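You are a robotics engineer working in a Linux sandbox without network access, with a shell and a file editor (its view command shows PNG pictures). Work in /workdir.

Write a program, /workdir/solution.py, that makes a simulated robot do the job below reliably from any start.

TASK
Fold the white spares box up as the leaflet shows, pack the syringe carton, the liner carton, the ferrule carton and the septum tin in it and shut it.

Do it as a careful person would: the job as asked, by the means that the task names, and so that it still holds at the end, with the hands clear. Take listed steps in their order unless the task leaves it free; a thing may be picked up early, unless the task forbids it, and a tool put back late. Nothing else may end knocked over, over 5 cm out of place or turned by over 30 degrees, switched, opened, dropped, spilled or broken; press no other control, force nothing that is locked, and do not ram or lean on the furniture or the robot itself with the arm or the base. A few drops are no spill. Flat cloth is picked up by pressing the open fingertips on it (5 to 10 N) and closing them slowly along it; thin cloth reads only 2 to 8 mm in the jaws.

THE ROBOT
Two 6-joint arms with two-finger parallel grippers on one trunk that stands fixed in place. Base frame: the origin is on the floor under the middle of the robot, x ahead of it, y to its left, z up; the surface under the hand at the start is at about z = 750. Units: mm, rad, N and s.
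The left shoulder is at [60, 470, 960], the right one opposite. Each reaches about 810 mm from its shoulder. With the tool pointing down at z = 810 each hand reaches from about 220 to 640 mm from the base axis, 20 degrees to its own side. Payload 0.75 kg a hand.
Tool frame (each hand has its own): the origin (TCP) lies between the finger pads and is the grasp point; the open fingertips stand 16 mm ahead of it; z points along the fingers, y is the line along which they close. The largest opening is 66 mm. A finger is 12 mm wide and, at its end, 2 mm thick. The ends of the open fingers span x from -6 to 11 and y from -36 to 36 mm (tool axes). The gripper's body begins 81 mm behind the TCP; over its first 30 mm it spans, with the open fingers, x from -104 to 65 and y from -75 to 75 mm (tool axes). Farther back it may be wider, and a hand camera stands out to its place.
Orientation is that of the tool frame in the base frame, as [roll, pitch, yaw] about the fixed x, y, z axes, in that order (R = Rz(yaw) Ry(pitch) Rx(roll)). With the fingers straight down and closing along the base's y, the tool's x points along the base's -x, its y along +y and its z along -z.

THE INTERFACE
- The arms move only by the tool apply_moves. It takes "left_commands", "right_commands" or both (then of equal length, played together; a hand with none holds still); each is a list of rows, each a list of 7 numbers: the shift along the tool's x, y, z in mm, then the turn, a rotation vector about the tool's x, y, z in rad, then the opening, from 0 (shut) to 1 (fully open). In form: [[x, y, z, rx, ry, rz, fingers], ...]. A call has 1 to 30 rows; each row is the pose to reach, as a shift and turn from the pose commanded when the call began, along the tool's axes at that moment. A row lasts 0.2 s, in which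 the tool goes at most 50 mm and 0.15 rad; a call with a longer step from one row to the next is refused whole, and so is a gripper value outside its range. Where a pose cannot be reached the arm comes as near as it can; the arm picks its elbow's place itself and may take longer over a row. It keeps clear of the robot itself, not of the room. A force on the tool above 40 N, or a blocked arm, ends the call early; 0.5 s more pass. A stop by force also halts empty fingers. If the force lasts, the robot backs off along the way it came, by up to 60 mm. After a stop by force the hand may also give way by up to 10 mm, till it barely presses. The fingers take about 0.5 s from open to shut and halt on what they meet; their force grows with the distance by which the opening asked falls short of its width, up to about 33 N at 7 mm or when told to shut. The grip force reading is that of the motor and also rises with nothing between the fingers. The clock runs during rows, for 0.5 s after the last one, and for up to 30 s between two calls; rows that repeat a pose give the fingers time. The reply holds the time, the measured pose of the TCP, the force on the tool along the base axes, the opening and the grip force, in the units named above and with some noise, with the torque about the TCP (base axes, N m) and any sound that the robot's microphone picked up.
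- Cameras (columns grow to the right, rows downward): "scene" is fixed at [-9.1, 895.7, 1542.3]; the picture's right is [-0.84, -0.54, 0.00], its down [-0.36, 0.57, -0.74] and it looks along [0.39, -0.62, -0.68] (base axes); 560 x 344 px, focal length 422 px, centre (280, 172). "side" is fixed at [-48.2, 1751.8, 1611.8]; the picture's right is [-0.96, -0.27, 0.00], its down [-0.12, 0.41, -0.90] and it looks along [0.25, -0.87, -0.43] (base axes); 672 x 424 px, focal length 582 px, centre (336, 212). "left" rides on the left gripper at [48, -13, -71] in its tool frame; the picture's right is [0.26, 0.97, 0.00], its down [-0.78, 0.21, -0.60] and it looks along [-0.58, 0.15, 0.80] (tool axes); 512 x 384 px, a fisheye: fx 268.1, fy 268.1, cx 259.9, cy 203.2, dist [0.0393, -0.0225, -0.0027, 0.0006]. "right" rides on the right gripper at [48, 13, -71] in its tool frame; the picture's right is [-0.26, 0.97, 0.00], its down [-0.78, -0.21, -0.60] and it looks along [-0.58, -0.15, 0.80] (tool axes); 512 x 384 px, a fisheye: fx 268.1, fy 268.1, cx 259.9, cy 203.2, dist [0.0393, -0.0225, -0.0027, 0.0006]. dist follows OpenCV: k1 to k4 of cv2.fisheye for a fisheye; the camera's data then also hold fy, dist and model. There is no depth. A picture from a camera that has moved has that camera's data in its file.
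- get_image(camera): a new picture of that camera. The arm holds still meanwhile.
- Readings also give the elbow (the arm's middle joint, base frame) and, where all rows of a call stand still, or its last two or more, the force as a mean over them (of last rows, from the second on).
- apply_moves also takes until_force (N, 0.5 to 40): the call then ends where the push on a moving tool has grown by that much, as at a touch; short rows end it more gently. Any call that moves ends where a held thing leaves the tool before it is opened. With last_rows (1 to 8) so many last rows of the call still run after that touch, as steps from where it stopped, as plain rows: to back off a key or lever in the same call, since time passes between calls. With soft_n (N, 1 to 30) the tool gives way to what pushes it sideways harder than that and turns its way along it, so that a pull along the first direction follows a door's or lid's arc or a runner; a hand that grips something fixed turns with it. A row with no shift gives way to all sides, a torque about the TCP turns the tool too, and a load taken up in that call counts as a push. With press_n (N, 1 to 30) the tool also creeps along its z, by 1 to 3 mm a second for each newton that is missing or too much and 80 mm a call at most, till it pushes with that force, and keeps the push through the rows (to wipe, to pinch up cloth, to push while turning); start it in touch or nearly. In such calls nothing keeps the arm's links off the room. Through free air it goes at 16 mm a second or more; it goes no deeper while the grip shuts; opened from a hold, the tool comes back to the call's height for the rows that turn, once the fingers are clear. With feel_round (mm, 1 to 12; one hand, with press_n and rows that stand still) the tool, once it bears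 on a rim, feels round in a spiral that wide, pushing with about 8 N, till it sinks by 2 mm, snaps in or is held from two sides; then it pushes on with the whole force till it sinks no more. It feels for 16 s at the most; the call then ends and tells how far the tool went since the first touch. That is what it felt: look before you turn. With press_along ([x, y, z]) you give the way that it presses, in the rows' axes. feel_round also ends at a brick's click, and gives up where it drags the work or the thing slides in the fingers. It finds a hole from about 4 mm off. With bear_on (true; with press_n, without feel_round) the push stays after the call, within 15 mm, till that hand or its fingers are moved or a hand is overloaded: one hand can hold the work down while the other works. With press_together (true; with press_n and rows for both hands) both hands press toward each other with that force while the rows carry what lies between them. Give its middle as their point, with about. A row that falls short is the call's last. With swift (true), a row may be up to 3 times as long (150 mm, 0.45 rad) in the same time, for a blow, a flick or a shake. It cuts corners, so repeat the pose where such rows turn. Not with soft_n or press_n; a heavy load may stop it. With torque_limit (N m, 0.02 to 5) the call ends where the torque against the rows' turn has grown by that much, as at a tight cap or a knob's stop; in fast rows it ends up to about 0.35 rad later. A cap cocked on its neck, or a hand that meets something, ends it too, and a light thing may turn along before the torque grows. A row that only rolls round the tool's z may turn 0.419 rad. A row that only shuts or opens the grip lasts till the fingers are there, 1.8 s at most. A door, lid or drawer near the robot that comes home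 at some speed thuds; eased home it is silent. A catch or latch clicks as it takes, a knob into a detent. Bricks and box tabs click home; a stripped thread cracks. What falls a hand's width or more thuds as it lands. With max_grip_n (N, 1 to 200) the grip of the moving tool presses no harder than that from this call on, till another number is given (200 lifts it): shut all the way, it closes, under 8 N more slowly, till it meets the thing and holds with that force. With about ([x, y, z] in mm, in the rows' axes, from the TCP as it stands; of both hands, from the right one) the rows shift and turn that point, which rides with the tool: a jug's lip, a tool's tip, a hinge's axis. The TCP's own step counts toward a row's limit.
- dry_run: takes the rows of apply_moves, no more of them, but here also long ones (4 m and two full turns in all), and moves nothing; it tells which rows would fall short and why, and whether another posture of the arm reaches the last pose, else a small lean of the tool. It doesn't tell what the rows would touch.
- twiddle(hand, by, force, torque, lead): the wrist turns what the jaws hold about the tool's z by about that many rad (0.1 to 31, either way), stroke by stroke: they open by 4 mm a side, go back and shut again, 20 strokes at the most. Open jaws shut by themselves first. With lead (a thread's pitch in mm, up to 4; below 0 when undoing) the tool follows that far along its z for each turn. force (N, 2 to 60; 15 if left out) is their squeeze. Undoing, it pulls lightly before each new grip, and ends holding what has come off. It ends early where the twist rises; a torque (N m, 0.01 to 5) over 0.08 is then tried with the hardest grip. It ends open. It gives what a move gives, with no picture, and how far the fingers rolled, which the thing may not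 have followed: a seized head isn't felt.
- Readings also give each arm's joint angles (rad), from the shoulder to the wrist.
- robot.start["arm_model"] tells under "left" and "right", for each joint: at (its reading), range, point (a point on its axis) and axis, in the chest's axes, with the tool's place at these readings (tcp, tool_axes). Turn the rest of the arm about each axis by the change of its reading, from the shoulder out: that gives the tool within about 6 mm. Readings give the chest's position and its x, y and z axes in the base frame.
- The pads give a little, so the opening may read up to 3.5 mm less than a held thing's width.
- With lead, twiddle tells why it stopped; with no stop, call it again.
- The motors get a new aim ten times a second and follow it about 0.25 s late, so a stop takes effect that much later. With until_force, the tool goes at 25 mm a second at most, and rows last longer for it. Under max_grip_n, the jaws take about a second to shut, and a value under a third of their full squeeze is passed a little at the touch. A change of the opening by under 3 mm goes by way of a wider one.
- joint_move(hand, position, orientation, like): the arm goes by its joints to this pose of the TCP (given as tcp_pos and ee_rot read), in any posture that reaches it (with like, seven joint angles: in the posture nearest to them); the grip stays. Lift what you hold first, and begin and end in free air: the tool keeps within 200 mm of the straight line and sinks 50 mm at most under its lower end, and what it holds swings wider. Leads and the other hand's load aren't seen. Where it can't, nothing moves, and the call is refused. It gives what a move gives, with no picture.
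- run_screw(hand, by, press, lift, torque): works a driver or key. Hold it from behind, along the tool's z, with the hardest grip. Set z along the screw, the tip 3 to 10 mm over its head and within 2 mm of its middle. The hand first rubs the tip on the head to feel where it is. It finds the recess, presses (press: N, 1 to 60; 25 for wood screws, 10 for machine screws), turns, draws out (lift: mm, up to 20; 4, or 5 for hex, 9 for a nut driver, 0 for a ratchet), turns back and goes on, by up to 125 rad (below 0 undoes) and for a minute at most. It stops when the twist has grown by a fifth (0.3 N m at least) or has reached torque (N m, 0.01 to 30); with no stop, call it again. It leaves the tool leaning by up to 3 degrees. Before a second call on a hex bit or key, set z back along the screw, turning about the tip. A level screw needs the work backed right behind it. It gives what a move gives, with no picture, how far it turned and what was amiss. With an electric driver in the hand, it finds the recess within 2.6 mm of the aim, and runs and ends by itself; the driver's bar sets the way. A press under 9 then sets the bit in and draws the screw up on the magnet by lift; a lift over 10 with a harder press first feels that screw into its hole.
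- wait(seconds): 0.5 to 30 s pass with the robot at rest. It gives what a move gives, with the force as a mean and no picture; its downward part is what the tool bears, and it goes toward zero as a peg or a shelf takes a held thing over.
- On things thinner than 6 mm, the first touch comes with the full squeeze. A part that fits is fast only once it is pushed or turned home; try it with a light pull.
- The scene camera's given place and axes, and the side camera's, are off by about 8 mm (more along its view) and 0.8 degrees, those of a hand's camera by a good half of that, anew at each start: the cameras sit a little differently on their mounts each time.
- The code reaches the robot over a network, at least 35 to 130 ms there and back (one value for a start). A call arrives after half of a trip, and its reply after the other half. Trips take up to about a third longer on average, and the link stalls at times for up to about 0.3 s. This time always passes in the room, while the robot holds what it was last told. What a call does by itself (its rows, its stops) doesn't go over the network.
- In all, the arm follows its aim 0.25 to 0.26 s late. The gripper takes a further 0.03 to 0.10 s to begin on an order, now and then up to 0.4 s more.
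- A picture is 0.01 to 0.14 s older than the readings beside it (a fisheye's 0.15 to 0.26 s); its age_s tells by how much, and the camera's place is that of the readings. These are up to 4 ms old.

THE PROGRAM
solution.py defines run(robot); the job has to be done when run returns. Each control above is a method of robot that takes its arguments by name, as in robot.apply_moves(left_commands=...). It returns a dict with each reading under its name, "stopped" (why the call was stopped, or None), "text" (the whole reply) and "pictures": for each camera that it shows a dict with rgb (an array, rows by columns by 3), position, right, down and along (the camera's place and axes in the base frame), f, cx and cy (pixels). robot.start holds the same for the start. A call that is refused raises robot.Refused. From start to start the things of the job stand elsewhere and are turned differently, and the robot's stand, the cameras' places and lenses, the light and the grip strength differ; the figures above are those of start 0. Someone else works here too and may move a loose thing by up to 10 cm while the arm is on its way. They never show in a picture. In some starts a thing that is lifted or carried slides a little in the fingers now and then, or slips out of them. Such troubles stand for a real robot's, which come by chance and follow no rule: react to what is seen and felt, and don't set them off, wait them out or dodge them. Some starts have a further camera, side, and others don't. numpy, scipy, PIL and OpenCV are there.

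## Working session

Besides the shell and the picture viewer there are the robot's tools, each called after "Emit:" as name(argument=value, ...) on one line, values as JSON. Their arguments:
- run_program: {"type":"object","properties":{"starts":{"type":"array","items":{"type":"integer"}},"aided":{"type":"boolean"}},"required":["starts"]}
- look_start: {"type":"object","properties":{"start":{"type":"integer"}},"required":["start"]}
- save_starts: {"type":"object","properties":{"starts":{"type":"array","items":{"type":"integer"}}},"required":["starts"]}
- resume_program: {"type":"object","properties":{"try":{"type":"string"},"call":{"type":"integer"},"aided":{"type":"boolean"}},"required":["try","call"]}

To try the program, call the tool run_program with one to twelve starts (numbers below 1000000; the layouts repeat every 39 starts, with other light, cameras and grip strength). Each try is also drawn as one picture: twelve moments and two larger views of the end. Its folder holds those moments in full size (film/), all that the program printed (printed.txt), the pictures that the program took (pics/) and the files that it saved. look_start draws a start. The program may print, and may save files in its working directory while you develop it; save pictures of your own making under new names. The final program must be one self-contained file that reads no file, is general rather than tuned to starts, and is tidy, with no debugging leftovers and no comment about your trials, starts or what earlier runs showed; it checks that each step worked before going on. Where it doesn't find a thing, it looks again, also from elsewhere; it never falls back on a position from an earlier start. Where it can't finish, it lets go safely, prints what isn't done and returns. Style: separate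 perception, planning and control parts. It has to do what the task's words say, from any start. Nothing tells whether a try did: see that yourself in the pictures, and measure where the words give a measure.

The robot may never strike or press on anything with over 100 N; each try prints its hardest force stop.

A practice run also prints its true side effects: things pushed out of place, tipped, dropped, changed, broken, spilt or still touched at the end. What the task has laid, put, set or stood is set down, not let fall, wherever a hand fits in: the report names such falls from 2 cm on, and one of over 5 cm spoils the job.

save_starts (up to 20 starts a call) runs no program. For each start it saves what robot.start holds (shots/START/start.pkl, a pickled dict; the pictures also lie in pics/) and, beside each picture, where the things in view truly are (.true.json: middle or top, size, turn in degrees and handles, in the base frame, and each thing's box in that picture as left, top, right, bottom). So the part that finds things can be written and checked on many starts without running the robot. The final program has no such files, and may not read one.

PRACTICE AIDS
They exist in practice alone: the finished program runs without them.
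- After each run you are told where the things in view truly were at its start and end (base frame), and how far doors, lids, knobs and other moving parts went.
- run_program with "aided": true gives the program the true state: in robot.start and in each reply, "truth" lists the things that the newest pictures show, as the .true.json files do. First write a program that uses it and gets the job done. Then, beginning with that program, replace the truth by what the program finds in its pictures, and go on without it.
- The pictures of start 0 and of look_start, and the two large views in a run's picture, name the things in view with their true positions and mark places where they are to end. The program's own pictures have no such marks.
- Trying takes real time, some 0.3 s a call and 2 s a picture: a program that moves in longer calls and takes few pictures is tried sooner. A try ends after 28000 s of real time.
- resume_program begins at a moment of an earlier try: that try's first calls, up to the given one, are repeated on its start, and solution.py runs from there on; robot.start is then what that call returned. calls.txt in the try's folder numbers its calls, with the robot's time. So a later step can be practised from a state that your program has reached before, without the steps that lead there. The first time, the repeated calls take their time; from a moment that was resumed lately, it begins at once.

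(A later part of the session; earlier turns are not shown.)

View /workdir/v/scenes0.png

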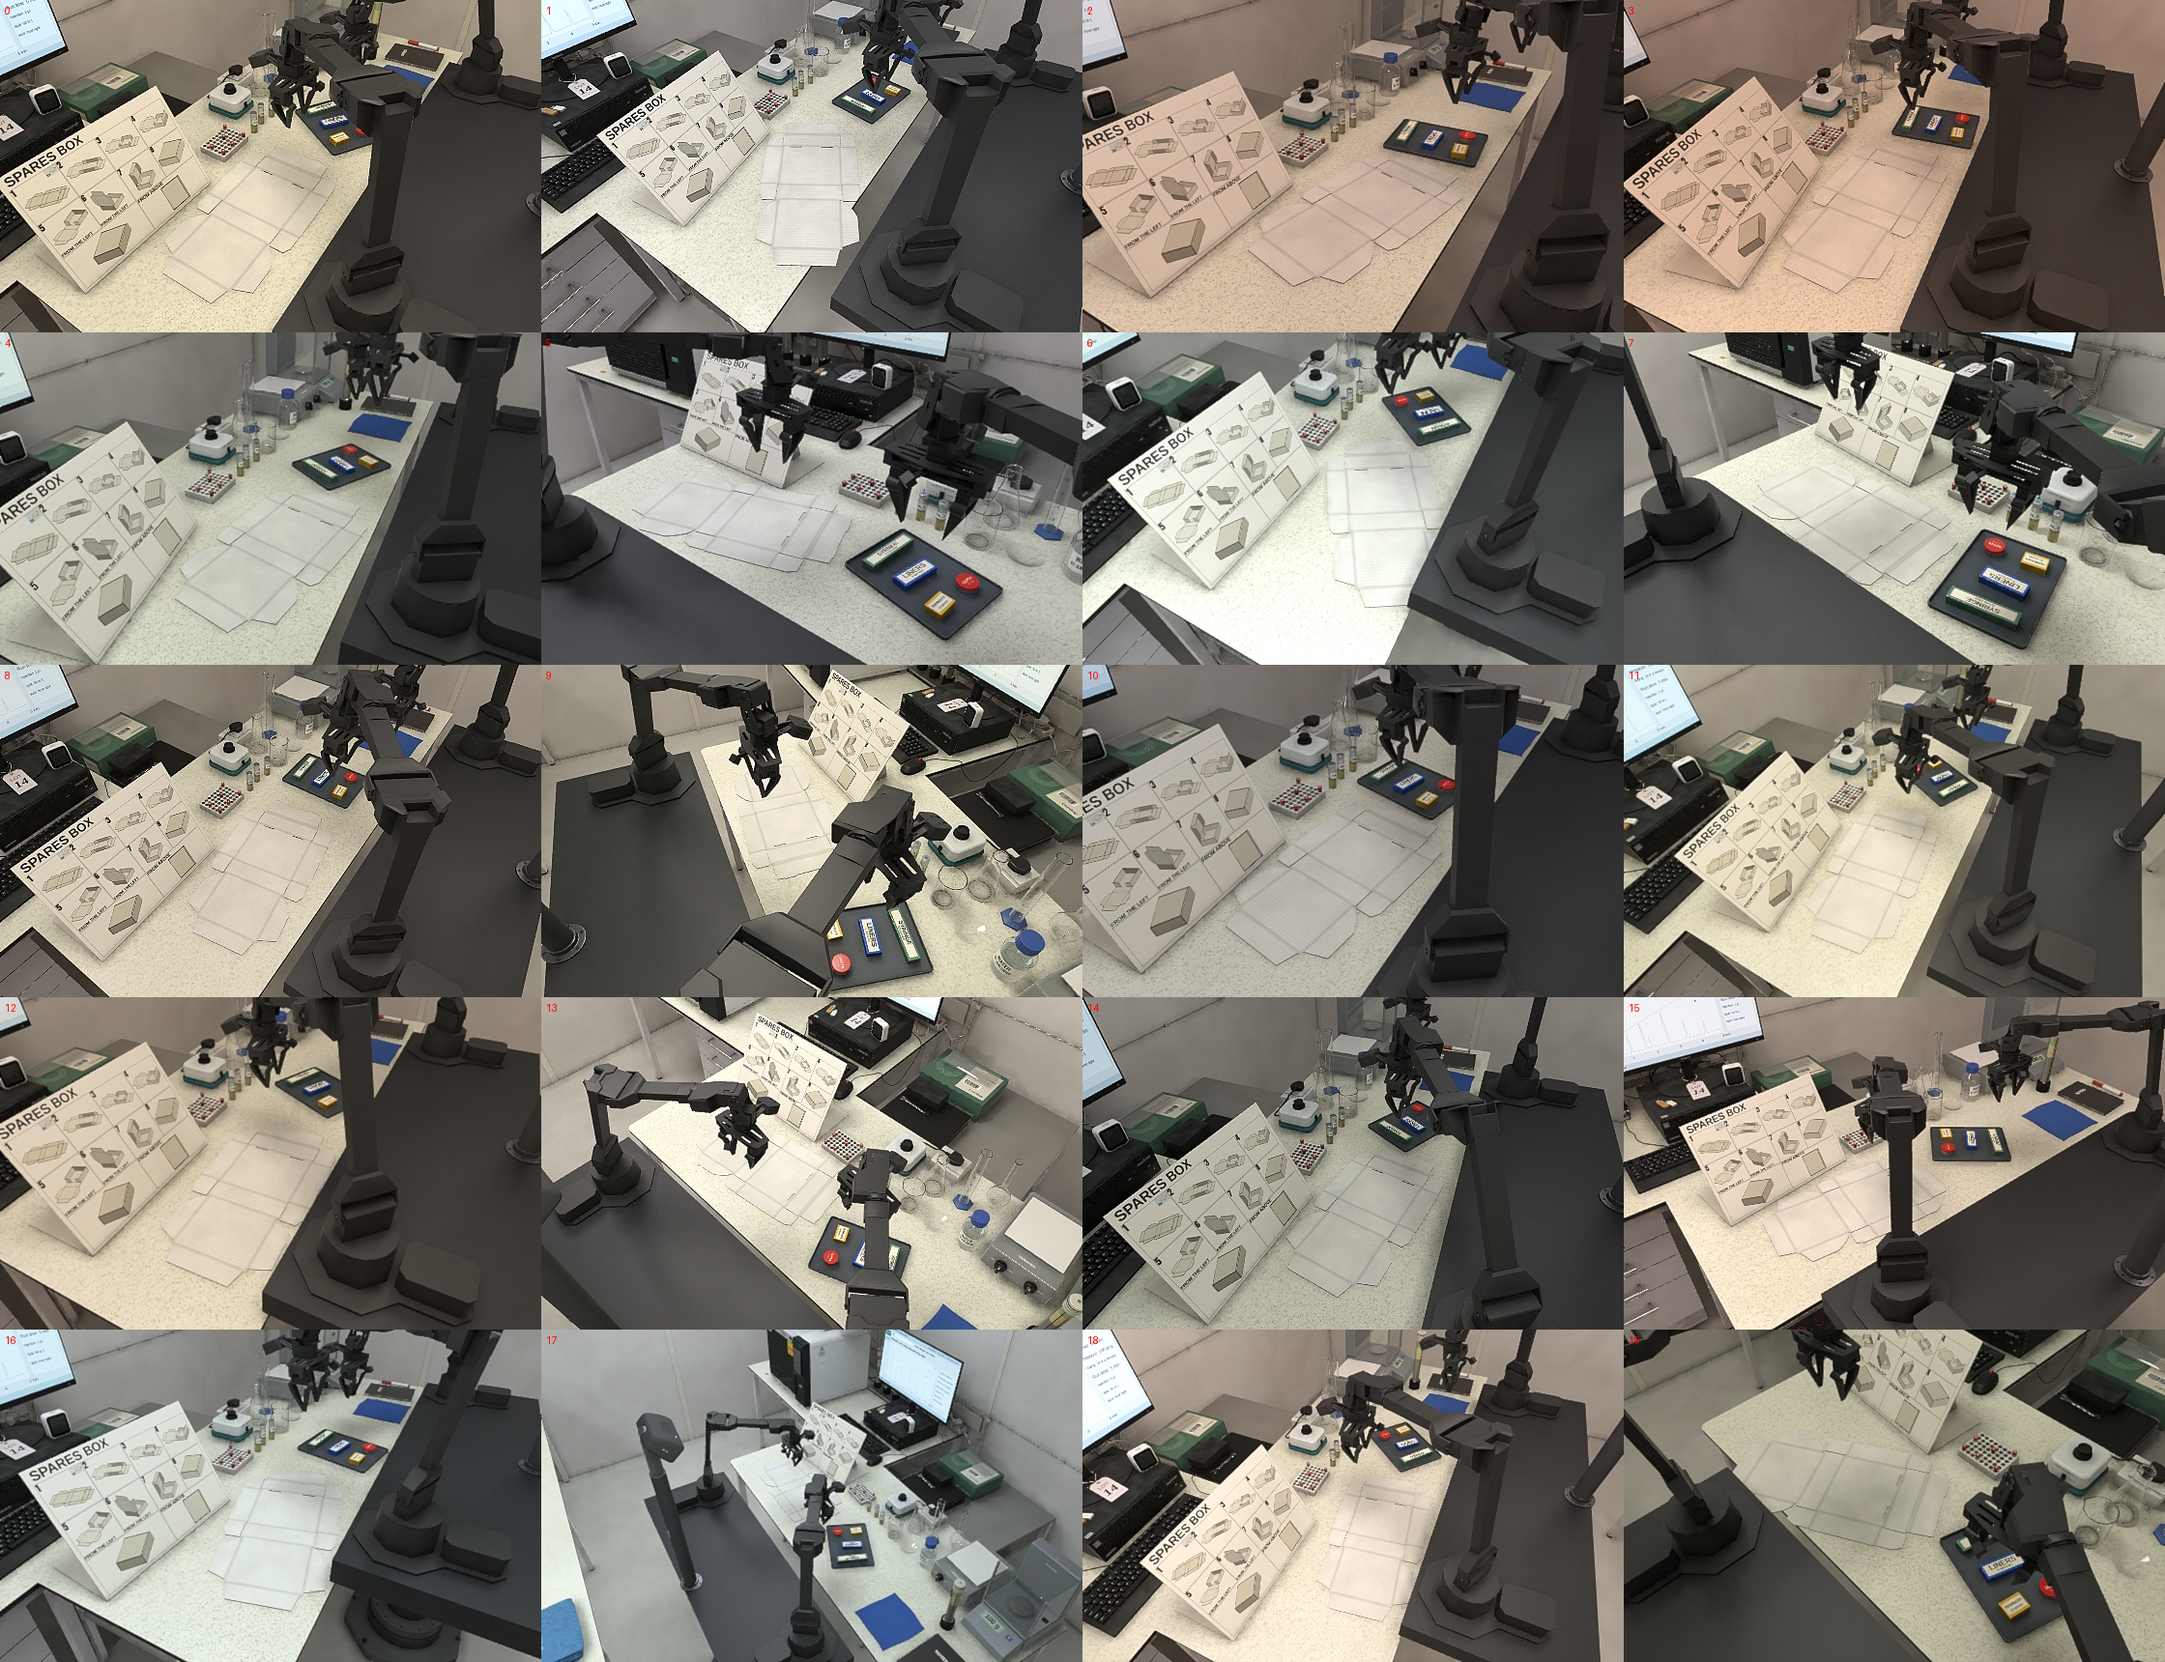

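```bash
cd /workdir; cat > solution.py <<'E'
import numpy as np, os, time, pickle
from scipy.spatial.transform import Rotation as Rot
def down(yaw=0,tilt=0):
    return Rot.from_euler('z',yaw,degrees=True).as_matrix()@Rot.from_euler('y',tilt,degrees=True).as_matrix()@np.diag([-1.,1,-1])
def run(robot):
    print(os.getcwd(), os.listdir('.'), [a for a in dir(robot) if not a.startswith('_')])
    print(robot.start.keys())
    print(robot.start.get('truth'))
    s=robot.start
    P=np.array(s['left_tcp_pos']);R=Rot.from_euler('xyz',s['left_ee_rot']).as_matrix()
    log=[]
    def go(p,Rn,g=1):
        nonlocal P,R
        d=R.T@(np.array(p)-P); rv=Rot.from_matrix(R.T@Rn).as_rotvec()
        n=int(max(np.linalg.norm(d)/30,np.linalg.norm(rv)/0.1))+1
        rows=[list(d*k/n)+list(rv*k/n)+[g] for k in range(1,n+1)]
        rows+= [rows[-1]]*2
        t=time.time()
        r=robot.apply_moves(left_commands=rows)
        P=np.array(p,float);R=Rn
        print('CMD',p,Rot.from_matrix(Rn).as_euler('xyz').round(3),time.time()-t)
        print(r['text']); print({k:type(v) for k,v in r.items() if k not in r['text']}, list(r['pictures']))
        r=robot.get_image(camera='left')
        log.append(r)
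        return r
    r=go([520,420,930],down(10,-25))
    print(r['text'], r.get('truth'))
    go([400,420,950],down(0,25))
    go([400,260,950],down(0,25))
    go([400,260,880],down(0,25),0)
    go([400,130,880],down(0,25),0)
    go([400,400,880],down(0,25),0)
    go([400,520,880],down(0,25),0)
    pickle.dump(log,open('log.pkl','wb'))
E
```

```text
(no output)
```

Emit:
run_program(starts=[0], aided=true)

```text
start 0: the program ran to its end; ended at 17 s after 14 calls; force stops 0; side effects: none; picture: runs/003_start0/film.png
truly, at the start (base frame, mm): white spares box middle [412.0, 257.0, 751.0], turned 0.0 degrees; syringe carton middle [466.0, -183.0, 764.0], turned -121.0 degrees; white spares box inside top [412.0, 259.0, 753.0], turned 0.0 degrees; liner carton middle [404.0, -131.0, 763.0], turned -126.0 degrees; ferrule carton middle [351.0, -59.0, 763.0], turned -119.0 degrees; septum tin middle [304.0, -132.0, 764.0], turned -123.0 degrees; grey picking tray middle [392.0, -135.0, 756.0], turned -123.0 degrees; white spares box left side middle [294.0, 257.0, 751.0], turned to 0.0 degrees (shut 90.0, open 0.0); white spares box front wall middle [413.0, 149.0, 751.0], turned to -0.0 degrees (shut 90.0, open 0.0); white spares box left front ear middle [295.0, 149.0, 751.0], turned to -0.0 degrees (shut 90.0, open 0.0); white spares box wall top middle [413.0, 119.0, 751.0], turned to -0.0 degrees (shut 90.0, open 0.0); white spares box inner wall middle [413.0, 90.0, 751.0], turned to -0.0 degrees (shut 90.0, open 0.0); white spares box back wall middle [412.0, 366.0, 751.0], turned to -0.0 degrees (shut 90.0, open 0.0); white spares box left back ear middle [294.0, 364.0, 751.0], turned to 0.0 degrees (shut 90.0, open 0.0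); headspace cap middle [605.0, -64.0, 821.0], turned -90.0 degrees; white spares box right side middle [530.0, 258.0, 751.0], turned to 0.0 degrees (shut 90.0, open 0.0)
truly, at the end (base frame, mm): white spares box middle [412.0, 257.0, 751.0], turned 0.0 degrees; syringe carton middle [466.0, -183.0, 764.0], turned -121.0 degrees; white spares box inside top [412.0, 259.0, 753.0], turned 0.0 degrees; liner carton middle [404.0, -131.0, 763.0], turned -126.0 degrees; ferrule carton middle [351.0, -59.0, 763.0], turned -119.0 degrees; septum tin middle [304.0, -132.0, 764.0], turned -123.0 degrees; white spares box lid middle [412.0, 469.0, 751.0], turned to 0.0 degrees (shut 90.0, open 0.0); white spares box lid flap middle [411.0, 567.0, 751.0], turned to 0.0 degrees (shut 90.0, open 0.0); white spares box left lid wing middle [304.0, 472.0, 751.0], turned to 0.0 degrees (shut 90.0, open 0.0); white spares box right lid wing middle [519.0, 472.0, 751.0], turned to 0.0 degrees (shut 90.0, open 0.0); white spares box back wall middle [412.0, 366.0, 751.0], turned to -0.0 degrees (shut 90.0, open 0.0); white spares box left back ear middle [294.0, 364.0, 751.0], turned to 0.0 degrees (shut 90.0, open 0.0); white spares box right back ear middle [530.0, 365.0, 751.0], turned to 0.0 degrees (shut 90.0, open 0.0); grey picking tray middle [392.0, -135.0, 756.0], turned -123.0 degrees; leaflet middle [674.0, 508.0, 883.0], turned -92.0 degrees; white spares box left side middle [294.0, 257.0, 751.0], turned to 0.0 degrees (shut 90.0, open 0.0)
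truly, parts that move: white spares box left side turns from 90 (shut) to 0 (open) degrees: 0 at the start, 0 to 0 on the way, 0 at the end; white spares box front wall turns from 90 (shut) to 0 (open) degrees: -0 at the start, -0 to -0 on the way, -0 at the end; white spares box left front ear turns from 90 (shut) to 0 (open) degrees: -0 at the start, -0 to -0 on the way, -0 at the end; white spares box wall top turns from 90 (shut) to 0 (open) degrees: -0 at the start, -0 to -0 on the way, -0 at the end; white spares box inner wall turns from 90 (shut) to 0 (open) degrees: -0 at the start, -0 to -0 on the way, -0 at the end; white spares box back wall turns from 90 (shut) to 0 (open) degrees: -0 at the start, -0 to -0 on the way, -0 at the end; white spares box left back ear turns from 90 (shut) to 0 (open) degrees: 0 at the start, 0 to 0 on the way, 0 at the end; white spares box right side turns from 90 (shut) to 0 (open) degrees: 0 at the start, 0 to 0 on the way, 0 at the end
t_torque: [-0.07, 0.09, 0.02]
right_grip_width: 65.9
right_gripper_force: 0.1
right_joint angles: [0.937, 0.445, 0.0, 1.14, 0.0, 1.569, 0.935]
right_elbow: [166.2, -321.6, 1203.1]
left joints allow a turn about the tool's z of: [3.665, -2.269]
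chest position: [0.0, -0.2, 959.9]
chest axes: [[1.0, 0.0, 0.0], [0.0, 1.0, 0.0], [0.0, 0.0, 1.0]]
{'stopped': <class 'NoneType'>, 'text': <class 'str'>, 'truth': <class 'list'>, 'pictures': <class 'dict'>} []
CMD [400, 400, 880] [ 3.142 -0.436  3.142] 2.8989694118499756
clock: 14.8
left_tcp_pos: [400.3, 397.1, 871.7]
left_ee_rot: [-3.135, -0.464, -3.142]
left_wrist_force: [15.2, -3.5, -3.3]
left_mean force: [15.8, -2.94, -3.49]
left_wrist_torque: [-0.01, 0.28, 0.03]
left_grip_width: 0.1
left_gripper_force: 26.3
left_joint angles: [0.164, 0.435, 0.0, 1.688, 0.082, 1.48, 0.14]
left_elbow: [238.1, 439.0, 1206.3]
right_tcp_pos: [344.5, -82.5, 1001.3]
right_ee_rot: [-3.133, -0.005, -3.14]
right_wrist_force: [1.4, 1.4, 1.1]
right_mean force: [1.73, 2.28, 1.29]
right_wrist_torque: [-0.08, 0.08, 0.01]
right_grip_width: 65.9
right_gripper_force: 0.0
right_joint angles: [0.937, 0.445, 0.0, 1.14, 0.0, 1.569, 0.935]
right_elbow: [166.2, -321.6, 1203.1]
left joints allow a turn about the tool's z of: [3.142, -2.793]
chest position: [0.0, -0.2, 959.9]
chest axes: [[1.0, 0.0, 0.0], [0.0, 1.0, 0.0], [0.0, 0.0, 1.0]]
{'stopped': <class 'NoneType'>, 'text': <class 'str'>, 'truth': <class 'list'>, 'pictures': <class 'dict'>} []
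CMD [400, 520, 880] [ 3.142 -0.436  3.142] 1.9148080348968506
clock: 16.8
left_tcp_pos: [398.6, 515.8, 871.5]
left_ee_rot: [-3.122, -0.461, 3.136]
left_wrist_force: [-4.9, -1.0, -5.7]
left_mean force: [-4.87, -0.65, -6.25]
left_wrist_torque: [-0.01, -0.34, 0.05]
left_grip_width: 0.1
left_gripper_force: 26.2
left_joint angles: [-0.115, 0.419, 0.0, 1.714, -0.033, 1.471, -0.105]
left_elbow: [235.2, 488.3, 1209.8]
right_tcp_pos: [344.5, -82.5, 1001.3]
right_ee_rot: [-3.133, -0.005, -3.14]
right_wrist_force: [0.9, 2.6, 0.6]
right_mean force: [1.14, 1.82, 0.57]
right_wrist_torque: [-0.04, 0.04, 0.01]
right_grip_width: 65.9
right_gripper_force: 0.1
right_joint angles: [0.937, 0.445, 0.0, 1.14, 0.0, 1.569, 0.935]
right_elbow: [166.2, -321.6, 1203.1]
left joints allow a turn about the tool's z of: [2.793, -3.142]
chest position: [0.0, -0.2, 959.9]
chest axes: [[1.0, 0.0, 0.0], [0.0, 1.0, 0.0], [0.0, 0.0, 1.0]]
{'stopped': <class 'NoneType'>, 'text': <class 'str'>, 'truth': <class 'list'>, 'pictures': <class 'dict'>} []
```

```bash
cd /workdir; ls -R runs | head -60; cat runs/003_start0/calls.txt; head -c 900 runs/003_start0/printed.txt; grep -E "CMD|left_tcp|left_ee|left_mean" runs/003_start0/printed.txt
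```

```text
runs:
003_start0

runs/003_start0:
calls.txt
film
film.png
log.pkl
pics
printed.txt
solution.py

runs/003_start0/film:
00_0s.png
01_0s.png
02_6s.png
03_6s.png
04_6s.png
05_12s.png
06_12s.png
07_17s.png
08_17s.png
09_17s.png
10_17s.png
11_17s.png

runs/003_start0/pics:
000_left.json
000_left.png
000_right.json
000_right.png
000_scene.json
000_scene.png
000_side.json
000_side.png
002_left.json
002_left.png
005_left.json
005_left.png
007_left.json
007_left.png
009_left.json
009_left.png
012_left.json
012_left.png
014_left.json
014_left.png
017_left.json
017_left.png
1 3.0 s apply_moves
2 3.0 s get_image
3 5.8 s apply_moves
4 5.8 s get_image
5 8.0 s apply_moves
6 8.0 s get_image
7 9.6 s apply_moves
8 9.8 s get_image
9 11.8 s apply_moves
10 11.8 s get_image
11 14.8 s apply_moves
12 14.8 s get_image
13 16.8 s apply_moves
14 16.9 s get_image
/workdir/runs/003_start0 ['.link', 'solution.py', 'printed.txt', 'pics'] ['Refused', 'start']
dict_keys(['stopped', 'text', 'clock', 'left_tcp_pos', 'left_ee_rot', 'left_wrist_force', 'left_wrist_torque', 'left_grip_width', 'left_gripper_force', 'left_joint angles', 'left_elbow', 'right_tcp_pos', 'right_ee_rot', 'right_wrist_force', 'right_wrist_torque', 'right_grip_width', 'right_gripper_force', 'right_joint angles', 'right_elbow', 'chest position', 'chest axes', 'truth', 'pictures', 'arm_model'])
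[{'name': 'white spares box', 'centre': [412.0, 257.0, 751.0], 'size': [183.0, 163.0, 3.0], 'yaw': 0.0, 'tilt': 0, 'foot_top_z': [750.0, 753.0]}, {'name': 'syringe carton', 'centre': [466.0, -183.0, 764.0], 'size': [135.0, 30.0, 20.0], 'yaw': -121.0, 'tilt': 0, 'foot_top_z': [754.0, 774.0]}, {'name': 'white spares box inside', 'top': [412.0, 259.0, 753.0], 'size': [156.0, 126.0], 'yaw': 0.0}, dict_keys(['stopped', 'text', 'clock', 'left_tcp_pos', 'left_ee_rot', 'left_wrist_force', 'left_wrist_torque', 'left_grip_width', 'left_gripper_force', 'left_joint angles', 'left_elbow', 'right_tcp_pos', 'right_ee_rot', 'right_wrist_force', 'right_wrist_torque', 'right_grip_width', 'right_gripper_force', 'right_joint angles', 'right_elbow', 'chest position', 'chest axes', 'truth', 'pictures', 'arm_model'])
CMD [520, 420, 930] [-3.142  0.436 -2.967] 2.9741647243499756
left_tcp_pos: [518.8, 419.3, 936.5]
left_ee_rot: [-3.126, 0.438, -2.96]
left_mean force: [-1.12, -0.24, 4.36]
CMD [400, 420, 950] [ 3.142 -0.436  3.142] 2.824125289916992
left_tcp_pos: [398.4, 419.0, 952.6]
left_ee_rot: [-3.131, -0.433, 3.135]
left_mean force: [-14.67, 1.14, -3.01]
CMD [400, 260, 950] [ 3.142 -0.436  3.142] 2.3078908920288086
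left_tcp_pos: [400.3, 261.9, 954.5]
left_ee_rot: [-3.136, -0.429, 3.14]
left_mean force: [-15.2, 7.37, -3.42]
CMD [400, 260, 880] [ 3.142 -0.436  3.142] 1.68619966506958
left_tcp_pos: [403.2, 259.0, 887.9]
left_ee_rot: [-3.133, -0.426, -3.138]
left_mean force: [3.54, -0.87, 4.78]
CMD [400, 130, 880] [ 3.142 -0.436  3.142] 2.062443971633911
left_tcp_pos: [402.3, 131.5, 883.1]
left_ee_rot: [-3.14, -0.433, -3.14]
left_mean force: [-16.32, 13.08, -1.17]
CMD [400, 400, 880] [ 3.142 -0.436  3.142] 2.8989694118499756
left_tcp_pos: [400.3, 397.1, 871.7]
left_ee_rot: [-3.135, -0.464, -3.142]
left_mean force: [15.8, -2.94, -3.49]
CMD [400, 520, 880] [ 3.142 -0.436  3.142] 1.9148080348968506
left_tcp_pos: [398.6, 515.8, 871.5]
left_ee_rot: [-3.122, -0.461, 3.136]
left_mean force: [-4.87, -0.65, -6.25]
```

```bash
cd /workdir; python3 -c "
from PIL import Image
im=Image.open('runs/003_start0/pics/002_left.png').rotate(180); im.resize((1536,1152),Image.LANCZOS).save('v/a.png')
W=Image.new('RGB',(512*3,384*2))
for i,n in enumerate(['005','007','009','012','014','017']):
    W.paste(Image.open(f'runs/003_start0/pics/{n}_left.png'),((i%3)*512,(i//3)*384))
W.save('v/b.png')
"
```

```text
(no output)
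```

View /workdir/v/a.png

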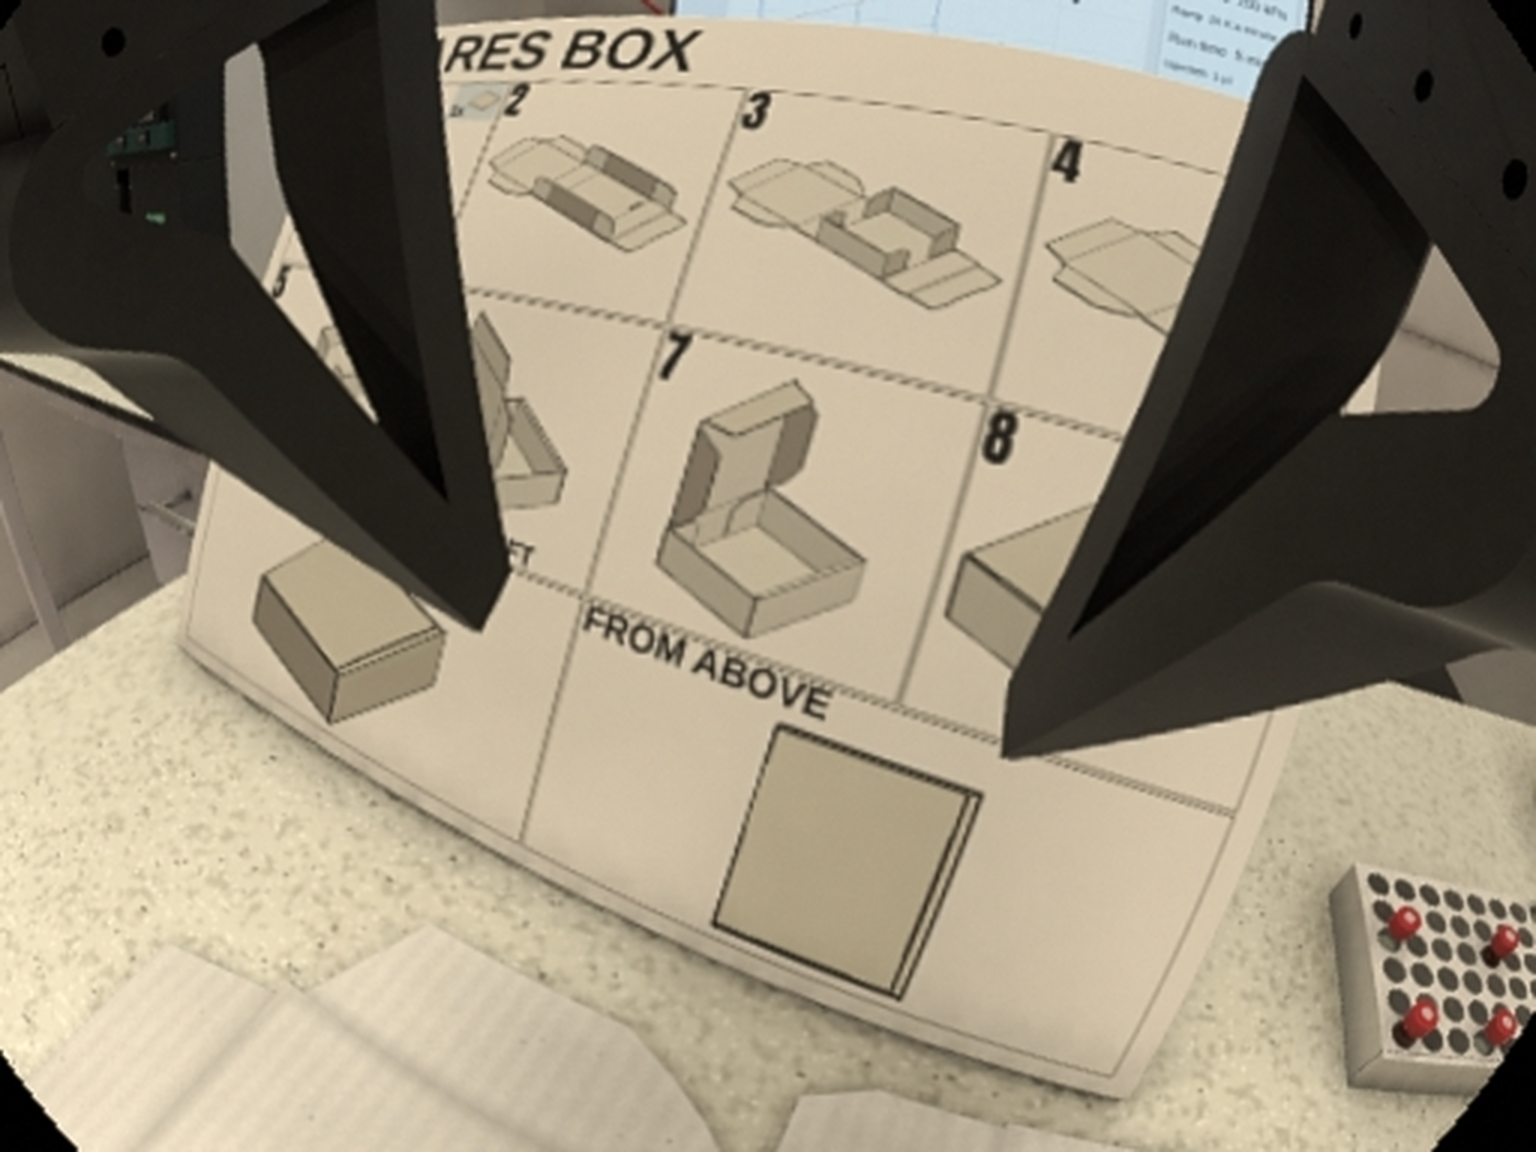

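View /workdir/v/b.png

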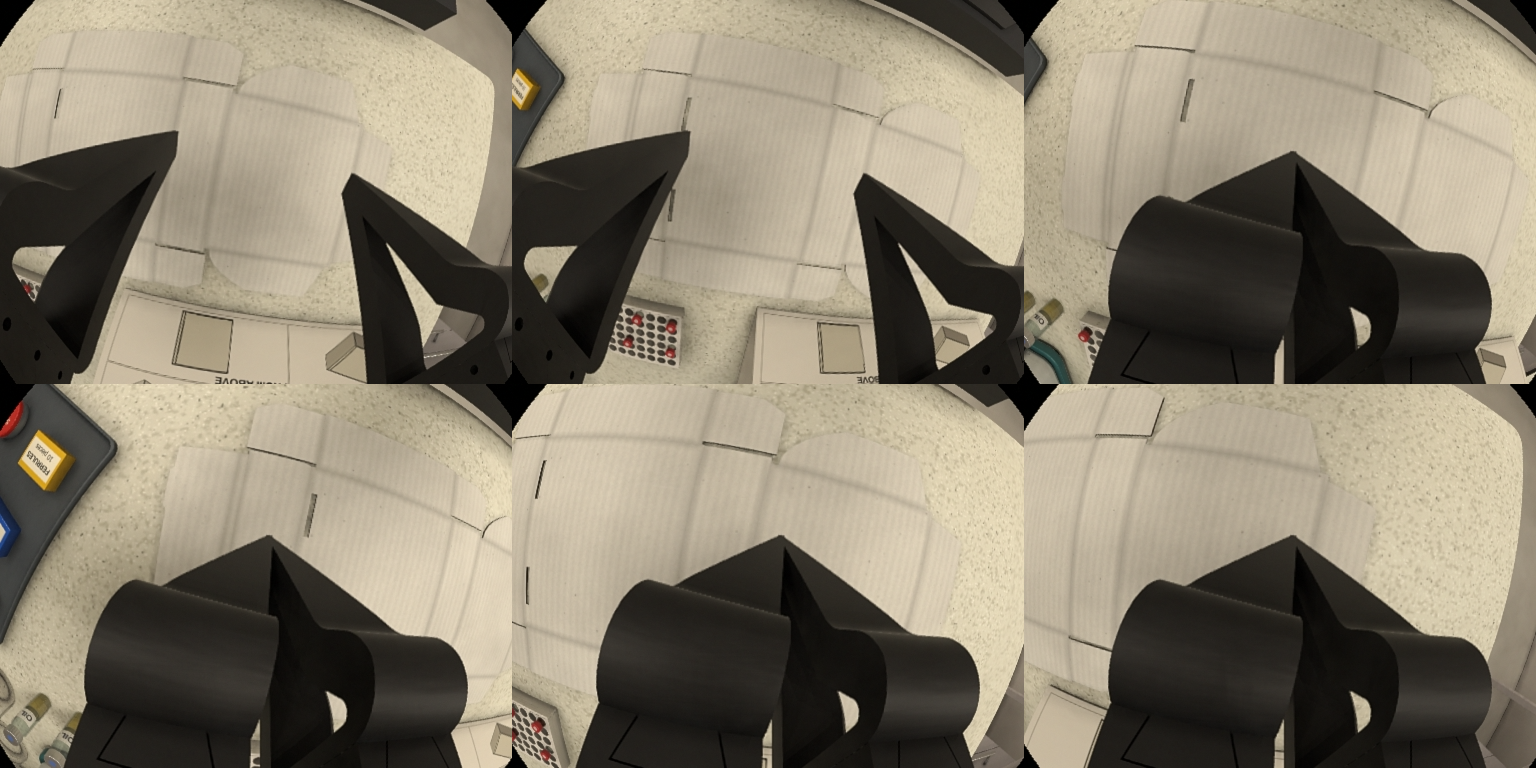

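```bash
cd /workdir; cat > geo.py <<'E'
import json,glob,numpy as np,collections
acc=collections.defaultdict(list)
for s in range(39):
    T={}
    for f in sorted(glob.glob(f'shots/{s}/pics/*.true.json')):
        for t in json.load(open(f))['things']: T[t['name']]=t
    b=T['white spares box']
    ax=np.array(T['white spares box front wall']['axis']); yaw=np.radians(b['yaw'])
    c=np.array(b['centre']);R=np.array([[np.cos(yaw),-np.sin(yaw),0],[np.sin(yaw),np.cos(yaw),0],[0,0,1]])
    for k,t in T.items():
        if k.startswith('white spares box '):
            for f in ['centre','pivot','top']:
                if f in t: acc[k[17:],f].append(R.T@(np.array(t[f])-c))
            if 'handles' in t: acc[k[17:],'h'].append(R.T@(np.array(t['handles'][0])-c))
            if 'shut_open' in t: acc[k[17:],'so'].append(t['shut_open'])
for k in sorted(acc): print(k,len(acc[k]),np.mean(acc[k],0).round(1))
import pickle
for r in pickle.load(open('runs/003_start0/log.pkl','rb'))[-1:]:
    for t in r['truth']: print(t)
    print({k:v for k,v in r['pictures']['left'].items() if k!='rgb'})
E
python3 geo.py
```

```text
('back wall', 'centre') 28 [ -0.2 108.3   0. ]
('back wall', 'pivot') 28 [-0.3 81.5  0. ]
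('back wall', 'so') 28 [90.  0.]
('front wall', 'centre') 39 [   0.  -108.3    0. ]
('front wall', 'pivot') 39 [ -0.  -81.6   0. ]
('front wall', 'so') 39 [90.  0.]
('inner wall', 'centre') 37 [  -0.  -167.5    0. ]
('inner wall', 'h') 37 [ 1.000e-01 -1.857e+02  0.000e+00]
('inner wall', 'pivot') 37 [  -0.  -141.5    0. ]
('inner wall', 'so') 37 [90.  0.]
('inside', 'top') 39 [-0.1  1.7  2. ]
('left back ear', 'centre') 24 [-118.4  107.3    0. ]
('left back ear', 'h') 24 [-107.9  130.1    0. ]
('left back ear', 'pivot') 24 [-119.   78.    0.]
('left back ear', 'so') 24 [90.  0.]
('left front ear', 'centre') 38 [-118.  -107.7    0. ]
('left front ear', 'h') 38 [-107.4 -130.4    0. ]
('left front ear', 'pivot') 38 [-118.7  -78.4    0. ]
('left front ear', 'so') 38 [90.  0.]
('left lid wing', 'centre') 5 [-107.8  214.6    0. ]
('left lid wing', 'h') 5 [-124.4  226.8    0. ]
('left lid wing', 'pivot') 5 [-87.5 211.2   0. ]
('left lid wing', 'so') 5 [90.  0.]
('left side', 'centre') 35 [-1.183e+02 -1.000e-01  0.000e+00]
('left side', 'pivot') 35 [-91.7  -0.1   0. ]
('left side', 'so') 35 [90.  0.]
('lid', 'centre') 2 [  0.5 211.5   0. ]
('lid', 'pivot') 2 [  0.3 134.9   0. ]
('lid', 'so') 2 [90.  0.]
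('right back ear', 'centre') 2 [117.8 107.8   0. ]
('right back ear', 'h') 2 [113.5 129.8   0. ]
('right back ear', 'pivot') 2 [118.3  78.    0. ]
('right back ear', 'so') 2 [90.  0.]
('right front ear', 'centre') 24 [ 118.  -107.4    0. ]
('right front ear', 'h') 24 [ 113.8 -130.1    0. ]
('right front ear', 'pivot') 24 [118.7 -78.1   0. ]
('right front ear', 'so') 24 [90.  0.]
('right side', 'centre') 23 [118.1   0.3   0. ]
('right side', 'pivot') 23 [91.4  0.2  0. ]
('right side', 'so') 23 [90.  0.]
('wall top', 'centre') 39 [   0.  -138.1    0. ]
('wall top', 'pivot') 39 [ 1.000e-01 -1.346e+02  0.000e+00]
('wall top', 'so') 39 [90.  0.]
{'name': 'white spares box', 'centre': [412.0, 257.0, 751.0], 'size': [183.0, 163.0, 3.0], 'yaw': 0.0, 'tilt': 0, 'foot_top_z': [750.0, 753.0]}
{'name': 'syringe carton', 'centre': [466.0, -183.0, 764.0], 'size': [135.0, 30.0, 20.0], 'yaw': -121.0, 'tilt': 0, 'foot_top_z': [754.0, 774.0]}
{'name': 'white spares box inside', 'top': [412.0, 259.0, 753.0], 'size': [156.0, 126.0], 'yaw': 0.0}
{'name': 'liner carton', 'centre': [404.0, -131.0, 763.0], 'size': [92.0, 36.0, 18.0], 'yaw': -126.0, 'tilt': 0, 'foot_top_z': [754.0, 772.0]}
{'name': 'ferrule carton', 'centre': [351.0, -59.0, 763.0], 'size': [50.0, 36.0, 18.0], 'yaw': -119.0, 'tilt': 0, 'foot_top_z': [754.0, 772.0]}
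{'name': 'septum tin', 'centre': [304.0, -132.0, 764.0], 'size': [44.0, 44.0, 20.0], 'yaw': -123.0, 'tilt': 0, 'foot_top_z': [754.0, 774.0]}
{'name': 'white spares box lid', 'centre': [412.0, 469.0, 751.0], 'moves': 'turns', 'axis': [1.0, 0.0, 0.0], 'pivot': [412.0, 392.0, 751.0], 'now': 0.0, 'shut_open': [90.0, 0.0]}
{'name': 'white spares box lid flap', 'centre': [411.0, 567.0, 751.0], 'handles': [[411.0, 582.0, 751.0]], 'moves': 'turns', 'axis': [1.0, 0.0, 0.0], 'pivot': [411.0, 545.0, 751.0], 'now': 0.0, 'shut_open': [90.0, 0.0]}
{'name': 'white spares box left lid wing', 'centre': [304.0, 472.0, 751.0], 'handles': [[287.0, 484.0, 751.0]], 'moves': 'turns', 'axis': [0.0, 1.0, 0.0], 'pivot': [325.0, 468.0, 751.0], 'now': 0.0, 'shut_open': [90.0, 0.0]}
{'name': 'white spares box right lid wing', 'centre': [519.0, 472.0, 751.0], 'handles': [[535.0, 485.0, 751.0]], 'moves': 'turns', 'axis': [0.0, -1.0, 0.0], 'pivot': [499.0, 469.0, 751.0], 'now': 0.0, 'shut_open': [90.0, 0.0]}
{'name': 'white spares box back wall', 'centre': [412.0, 366.0, 751.0], 'moves': 'turns', 'axis': [1.0, 0.0, 0.0], 'pivot': [412.0, 339.0, 751.0], 'now': -0.0, 'shut_open': [90.0, 0.0]}
{'name': 'white spares box left back ear', 'centre': [294.0, 364.0, 751.0], 'handles': [[304.0, 387.0, 751.0]], 'moves': 'turns', 'axis': [1.0, 0.0, 0.0], 'pivot': [293.0, 335.0, 751.0], 'now': 0.0, 'shut_open': [90.0, 0.0]}
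{'name': 'white spares box right back ear', 'centre': [530.0, 365.0, 751.0], 'handles': [[526.0, 388.0, 751.0]], 'moves': 'turns', 'axis': [1.0, 0.0, 0.0], 'pivot': [531.0, 336.0, 751.0], 'now': 0.0, 'shut_open': [90.0, 0.0]}
{'name': 'grey picking tray', 'centre': [392.0, -135.0, 756.0], 'size': [190.0, 260.0, 12.0], 'yaw': -123.0, 'tilt': 0, 'foot_top_z': [750.0, 762.0]}
{'name': 'leaflet', 'centre': [674.0, 508.0, 883.0], 'size': [420.0, 193.0, 265.0], 'yaw': -92.0, 'tilt': 0, 'foot_top_z': [750.0, 1015.0]}
{'name': 'white spares box left side', 'centre': [294.0, 257.0, 751.0], 'moves': 'turns', 'axis': [0.0, 1.0, 0.0], 'pivot': [321.0, 257.0, 751.0], 'now': 0.0, 'shut_open': [90.0, 0.0]}
{'position': array([386.8, 504.2, 956.7]), 'right': array([-0.2338,  0.9675,  0.0969]), 'down': array([0.9595, 0.2134, 0.1839]), 'along': array([ 0.1572,  0.1359, -0.9782]), 'f': 268.1, 'cx': 259.9, 'cy': 203.2, 'fy': 268.1, 'dist': array([ 0.0393, -0.0225, -0.0027,  0.0006]), 'model': 'fisheye', 'age_s': 0.233}
```

```bash
mkdir -p /workdir/src /workdir/exp; cd /workdir; cat > src/a_geom.py <<'E'
import numpy as np
import cv2
from scipy import ndimage
from scipy.optimize import least_squares
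from scipy.spatial.transform import Rotation

# =====================================================================================
# Geometry: poses are 4 x 4 matrices, lengths are in mm, angles in degrees unless noted
# =====================================================================================

X, Y, Z = np.eye(3)


def vec(*v):
    return np.array(v, float)


def unit(v):
    v = np.asarray(v, float)
    return v / np.linalg.norm(v)


def sin(deg):
    return np.sin(np.radians(deg))


def cos(deg):
    return np.cos(np.radians(deg))


def rot(axis, deg):
    return Rotation.from_rotvec(unit(axis) * np.radians(deg)).as_matrix()


def pose(R=None, p=(0, 0, 0)):
    T = np.eye(4)
    if R is not None:
        T[:3, :3] = R
    T[:3, 3] = p
    return T


def inv(T):
    return pose(T[:3, :3].T, -T[:3, :3].T @ T[:3, 3])


def apply(T, pts):
    return np.asarray(pts, float) @ T[:3, :3].T + T[:3, 3]


def turn_about(point, axis, deg):
    R = rot(axis, deg)
    return pose(R, np.asarray(point, float) - R @ point)


def to_six(T):
    """Shift (mm) and rotation vector (rad) of a pose."""
    return np.r_[T[:3, 3], Rotation.from_matrix(T[:3, :3]).as_rotvec()]


def from_six(v):
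    return pose(Rotation.from_rotvec(v[3:6]).as_matrix(), v[:3])


def blend(A, B, t):
    """The pose that lies the share t of the way from A to B."""
    return A @ from_six(t * to_six(inv(A) @ B))


def flat_pose(x, y, z, yaw):
    return pose(rot(Z, yaw), (x, y, z))


def yaw_of(T):
    return np.degrees(np.arctan2(T[1, 0], T[0, 0]))


def wrap(deg, period=360.0):
    return (deg + period / 2) % period - period / 2


class View:
    """A picture with its lens and the pose of its camera (axes: right, down, along)."""

    def __init__(self, picture):
        self.rgb = np.asarray(picture["rgb"])
        self.height, self.width = self.rgb.shape[:2]
        axes = np.c_[picture["right"], picture["down"], picture["along"]]
        self.T = pose(Rotation.from_matrix(axes).as_matrix(), picture["position"])
        self.f = vec(picture["f"], picture.get("fy", picture["f"]))
        self.c = vec(picture["cx"], picture["cy"])
        self.fisheye = picture.get("model") == "fisheye"
        self.dist = np.asarray(picture.get("dist", np.zeros(5)), float)

    def _radius(self, theta):
        t2, k = theta * theta, self.dist
        return theta * (1 + t2 * (k[0] + t2 * (k[1] + t2 * (k[2] + t2 * k[3]))))

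    def pixels(self, pts):
        """Pixels of points given in the camera's frame."""
        pts = np.asarray(pts, float)
        if self.fisheye:
            r = np.hypot(pts[..., 0], pts[..., 1]) + 1e-9
            theta = np.arctan2(r, pts[..., 2])
            scale = np.where(theta < 1.35, self._radius(theta), 10.0) / r
            return pts[..., :2] * scale[..., None] * self.f + self.c
        xy = pts[..., :2] / np.maximum(pts[..., 2:], 1e-3)
        return xy * self.f + self.c

    def project(self, pts, T=None):
        return self.pixels(apply(inv(self.T if T is None else T), pts))

    def rays(self, px):
        """Unit rays of pixels in the camera's frame."""
        xy = (np.asarray(px, float) - self.c) / self.f
        if self.fisheye:
            r = np.linalg.norm(xy, axis=-1) + 1e-9
            table = np.linspace(0, 1.35, 400)
            theta = np.interp(r, self._radius(table), table)
            return np.concatenate([xy * (np.sin(theta) / r)[..., None], np.cos(theta)[..., None]], -1)
        d = np.concatenate([xy, np.ones(xy.shape[:-1] + (1,))], -1)
        return d / np.linalg.norm(d, axis=-1, keepdims=True)

    def on_level(self, px, z, T=None):
        """Points at height z that the pixels look at."""
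        T = self.T if T is None else T
        d = self.rays(px) @ T[:3, :3].T
        return T[:3, 3] + d * ((z - T[2, 3]) / np.minimum(d[..., 2], -1e-3))[..., None]

    def sample(self, image, px):
        px = np.asarray(px, np.float32)
        flat = px.reshape(-1, 2)
        n = len(flat)
        grid = np.zeros((-(-n // 1024) * 1024, 2), np.float32)
        grid[:n] = flat
        out = cv2.remap(image, grid.reshape(-1, 1024, 2), None, cv2.INTER_LINEAR)
        return out.reshape((-1,) + image.shape[2:])[:n].reshape(px.shape[:-1] + image.shape[2:])
E
cat > ortho.py <<'E'
import sys,pickle
exec(open('src/a_geom.py').read())
from PIL import Image
L=pickle.load(open('runs/003_start0/log.pkl','rb'))
B=flat_pose(412.3,257.3,750,0.25)
def ortho(v,T=None,s=1.5):
    ys=np.arange(-220,360,1/s);xs=np.arange(-170,170,1/s)
    P=np.stack(np.broadcast_arrays(xs[:,None],ys[None,:],2.8),-1)
    return v.sample(v.rgb,v.project(apply(B,P),T))
ims=[ortho(View(L[i]['pictures']['left'])) for i in (1,2,3,5)]
im=np.vstack([np.hstack(ims[:2]),np.hstack(ims[2:])]).astype(float)
Image.fromarray(np.clip((im-120)*2.4,0,255).astype(np.uint8)).save('v/a.png')
import json,glob
seen=set()
for s in range(39):
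    d=pickle.load(open(f'shots/{s}/start.pkl','rb'))
    print(s,[(k,p['rgb'].shape[:2],p.get('model'),round(p['f']),None if 'dist' not in p else list(p['dist'].round(2))) for k,p in d['pictures'].items()]) if s<6 else None
    for k,p in d['pictures'].items(): seen.add((k,p['rgb'].shape[:2],p.get('model'),'dist' in p))
print(seen)
for s in range(0,39,3):
    d=pickle.load(open(f'shots/{s}/start.pkl','rb'))
    for h in ['left','right']:
        T=pose(Rotation.from_euler('xyz',d[h+'_ee_rot']).as_matrix(),d[h+'_tcp_pos'])
        C=inv(T)@View(d['pictures'][h]).T
        print(s,h,C[:3,3].round(1),C[:3,2].round(2),C[:3,0].round(2),d['pictures'][h]['f'],d['pictures'][h]['cx'],end=' | ')
    print(d['chest position'])
E
python3 ortho.py | sed 's/np.float64//g'
```

```text
0 [('scene', (344, 560), None, 422, None), ('right', (384, 512), 'fisheye', 268, [(0.04), (-0.02), (-0.0), (0.0)]), ('left', (384, 512), 'fisheye', 268, [(0.04), (-0.02), (-0.0), (0.0)]), ('side', (424, 672), None, 582, None)]
1 [('scene', (344, 560), None, 339, None), ('right', (384, 512), 'fisheye', 268, [(0.04), (-0.02), (-0.0), (0.0)]), ('left', (384, 512), 'fisheye', 268, [(0.04), (-0.02), (-0.0), (0.0)]), ('side', (424, 672), None, 539, None)]
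2 [('scene', (344, 560), None, 473, None), ('right', (384, 512), 'fisheye', 268, [(0.04), (-0.02), (-0.0), (0.0)]), ('left', (384, 512), 'fisheye', 268, [(0.04), (-0.02), (-0.0), (0.0)]), ('side', (424, 672), None, 582, None)]
3 [('scene', (344, 560), None, 388, None), ('right', (384, 512), 'fisheye', 268, [(0.04), (-0.02), (-0.0), (0.0)]), ('left', (384, 512), 'fisheye', 268, [(0.04), (-0.02), (-0.0), (0.0)]), ('side', (424, 672), None, 564, None)]
4 [('scene', (344, 560), None, 430, None), ('right', (384, 512), 'fisheye', 268, [(0.04), (-0.02), (-0.0), (0.0)]), ('left', (384, 512), 'fisheye', 268, [(0.04), (-0.02), (-0.0), (0.0)]), ('side', (424, 672), None, 582, None)]
5 [('scene', (344, 560), None, 473, None), ('right', (384, 512), 'fisheye', 268, [(0.04), (-0.02), (-0.0), (0.0)]), ('left', (384, 512), 'fisheye', 268, [(0.04), (-0.02), (-0.0), (0.0)]), ('side', (424, 672), None, 532, None)]
{('right', (384, 512), 'fisheye', True), ('side', (424, 672), None, False), ('left', (384, 512), 'fisheye', True), ('scene', (344, 560), None, False)}
0 left [ 48.1 -12.9 -71.1] [-0.58  0.15  0.8 ] [ 0.26  0.97 -0.  ] 268.1 259.9 | 0 right [ 47.3  12.1 -71.4] [-0.58 -0.15  0.8 ] [-0.26  0.97 -0.  ] 268.1 259.9 | [0.0, -0.2, 959.9]
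3 left [ 48.4 -13.2 -70.9] [-0.58  0.15  0.8 ] [0.26 0.97 0.  ] 268.1 259.9 | 3 right [ 47.6  11.7 -71.6] [-0.58 -0.15  0.8 ] [-0.26  0.97  0.  ] 268.1 259.9 | [-0.0, 0.1, 960.0]
6 left [ 47.6 -13.  -70.9] [-0.58  0.15  0.8 ] [ 0.26  0.97 -0.  ] 268.1 259.9 | 6 right [ 47.5  13.6 -71.2] [-0.58 -0.15  0.8 ] [-0.26  0.97 -0.  ] 268.1 259.9 | [0.1, 0.2, 959.9]
9 left [ 47.8 -13.1 -71. ] [-0.58  0.15  0.8 ] [ 0.26  0.97 -0.  ] 268.1 259.9 | 9 right [ 47.   13.1 -71.4] [-0.58 -0.15  0.8 ] [-0.25  0.97  0.  ] 268.1 259.9 | [-0.1, 0.2, 960.0]
12 left [ 48.5 -12.8 -70.8] [-0.58  0.15  0.8 ] [0.26 0.97 0.  ] 268.1 259.9 | 12 right [ 47.9  11.7 -71.5] [-0.58 -0.15  0.8 ] [-0.26  0.97 -0.  ] 268.1 259.9 | [0.1, -0.1, 960.0]
15 left [ 47.6 -12.9 -71. ] [-0.58  0.15  0.8 ] [0.25 0.97 0.  ] 268.1 259.9 | 15 right [ 47.4  13.7 -71.4] [-0.58 -0.15  0.8 ] [-0.26  0.97  0.  ] 268.1 259.9 | [0.0, 0.0, 960.0]
18 left [ 47.8 -12.6 -70.9] [-0.58  0.15  0.8 ] [0.25 0.97 0.  ] 268.1 259.9 | 18 right [ 48.8  13.6 -71.3] [-0.58 -0.15  0.8 ] [-0.26  0.97  0.  ] 268.1 259.9 | [0.1, 0.1, 959.9]
21 left [ 47.6 -12.9 -71. ] [-0.58  0.15  0.8 ] [ 0.26  0.97 -0.  ] 268.1 259.9 | 21 right [ 47.2  13.3 -71.6] [-0.58 -0.15  0.8 ] [-0.26  0.97  0.  ] 268.1 259.9 | [0.0, -0.1, 960.1]
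24 left [ 47.8 -12.8 -71.1] [-0.58  0.15  0.8 ] [0.26 0.97 0.  ] 268.1 259.9 | 24 right [ 47.6  13.8 -71.3] [-0.58 -0.15  0.8 ] [-0.26  0.97  0.  ] 268.1 259.9 | [0.1, -0.1, 959.9]
27 left [ 48.  -12.7 -71. ] [-0.58  0.15  0.8 ] [ 0.25  0.97 -0.  ] 268.1 259.9 | 27 right [ 48.1  13.3 -71.4] [-0.58 -0.15  0.8 ] [-0.26  0.97 -0.  ] 268.1 259.9 | [-0.1, -0.1, 959.9]
30 left [ 48.  -12.7 -70.9] [-0.58  0.15  0.8 ] [ 0.25  0.97 -0.  ] 268.1 259.9 | 30 right [ 48.6  12.9 -71.3] [-0.58 -0.15  0.8 ] [-0.26  0.97 -0.  ] 268.1 259.9 | [0.2, 0.0, 960.1]
33 left [ 47.6 -12.4 -71.1] [-0.58  0.15  0.8 ] [0.26 0.97 0.  ] 268.1 259.9 | 33 right [ 48.8  13.4 -71.1] [-0.58 -0.15  0.8 ] [-0.26  0.97  0.  ] 268.1 259.9 | [0.1, 0.0, 959.9]
36 left [ 47.6 -12.8 -70.9] [-0.58  0.15  0.8 ] [0.25 0.97 0.  ] 268.1 259.9 | 36 right [ 47.6  13.7 -71.6] [-0.58 -0.15  0.8 ] [-0.26  0.97  0.  ] 268.1 259.9 | [0.0, -0.0, 959.9]
```

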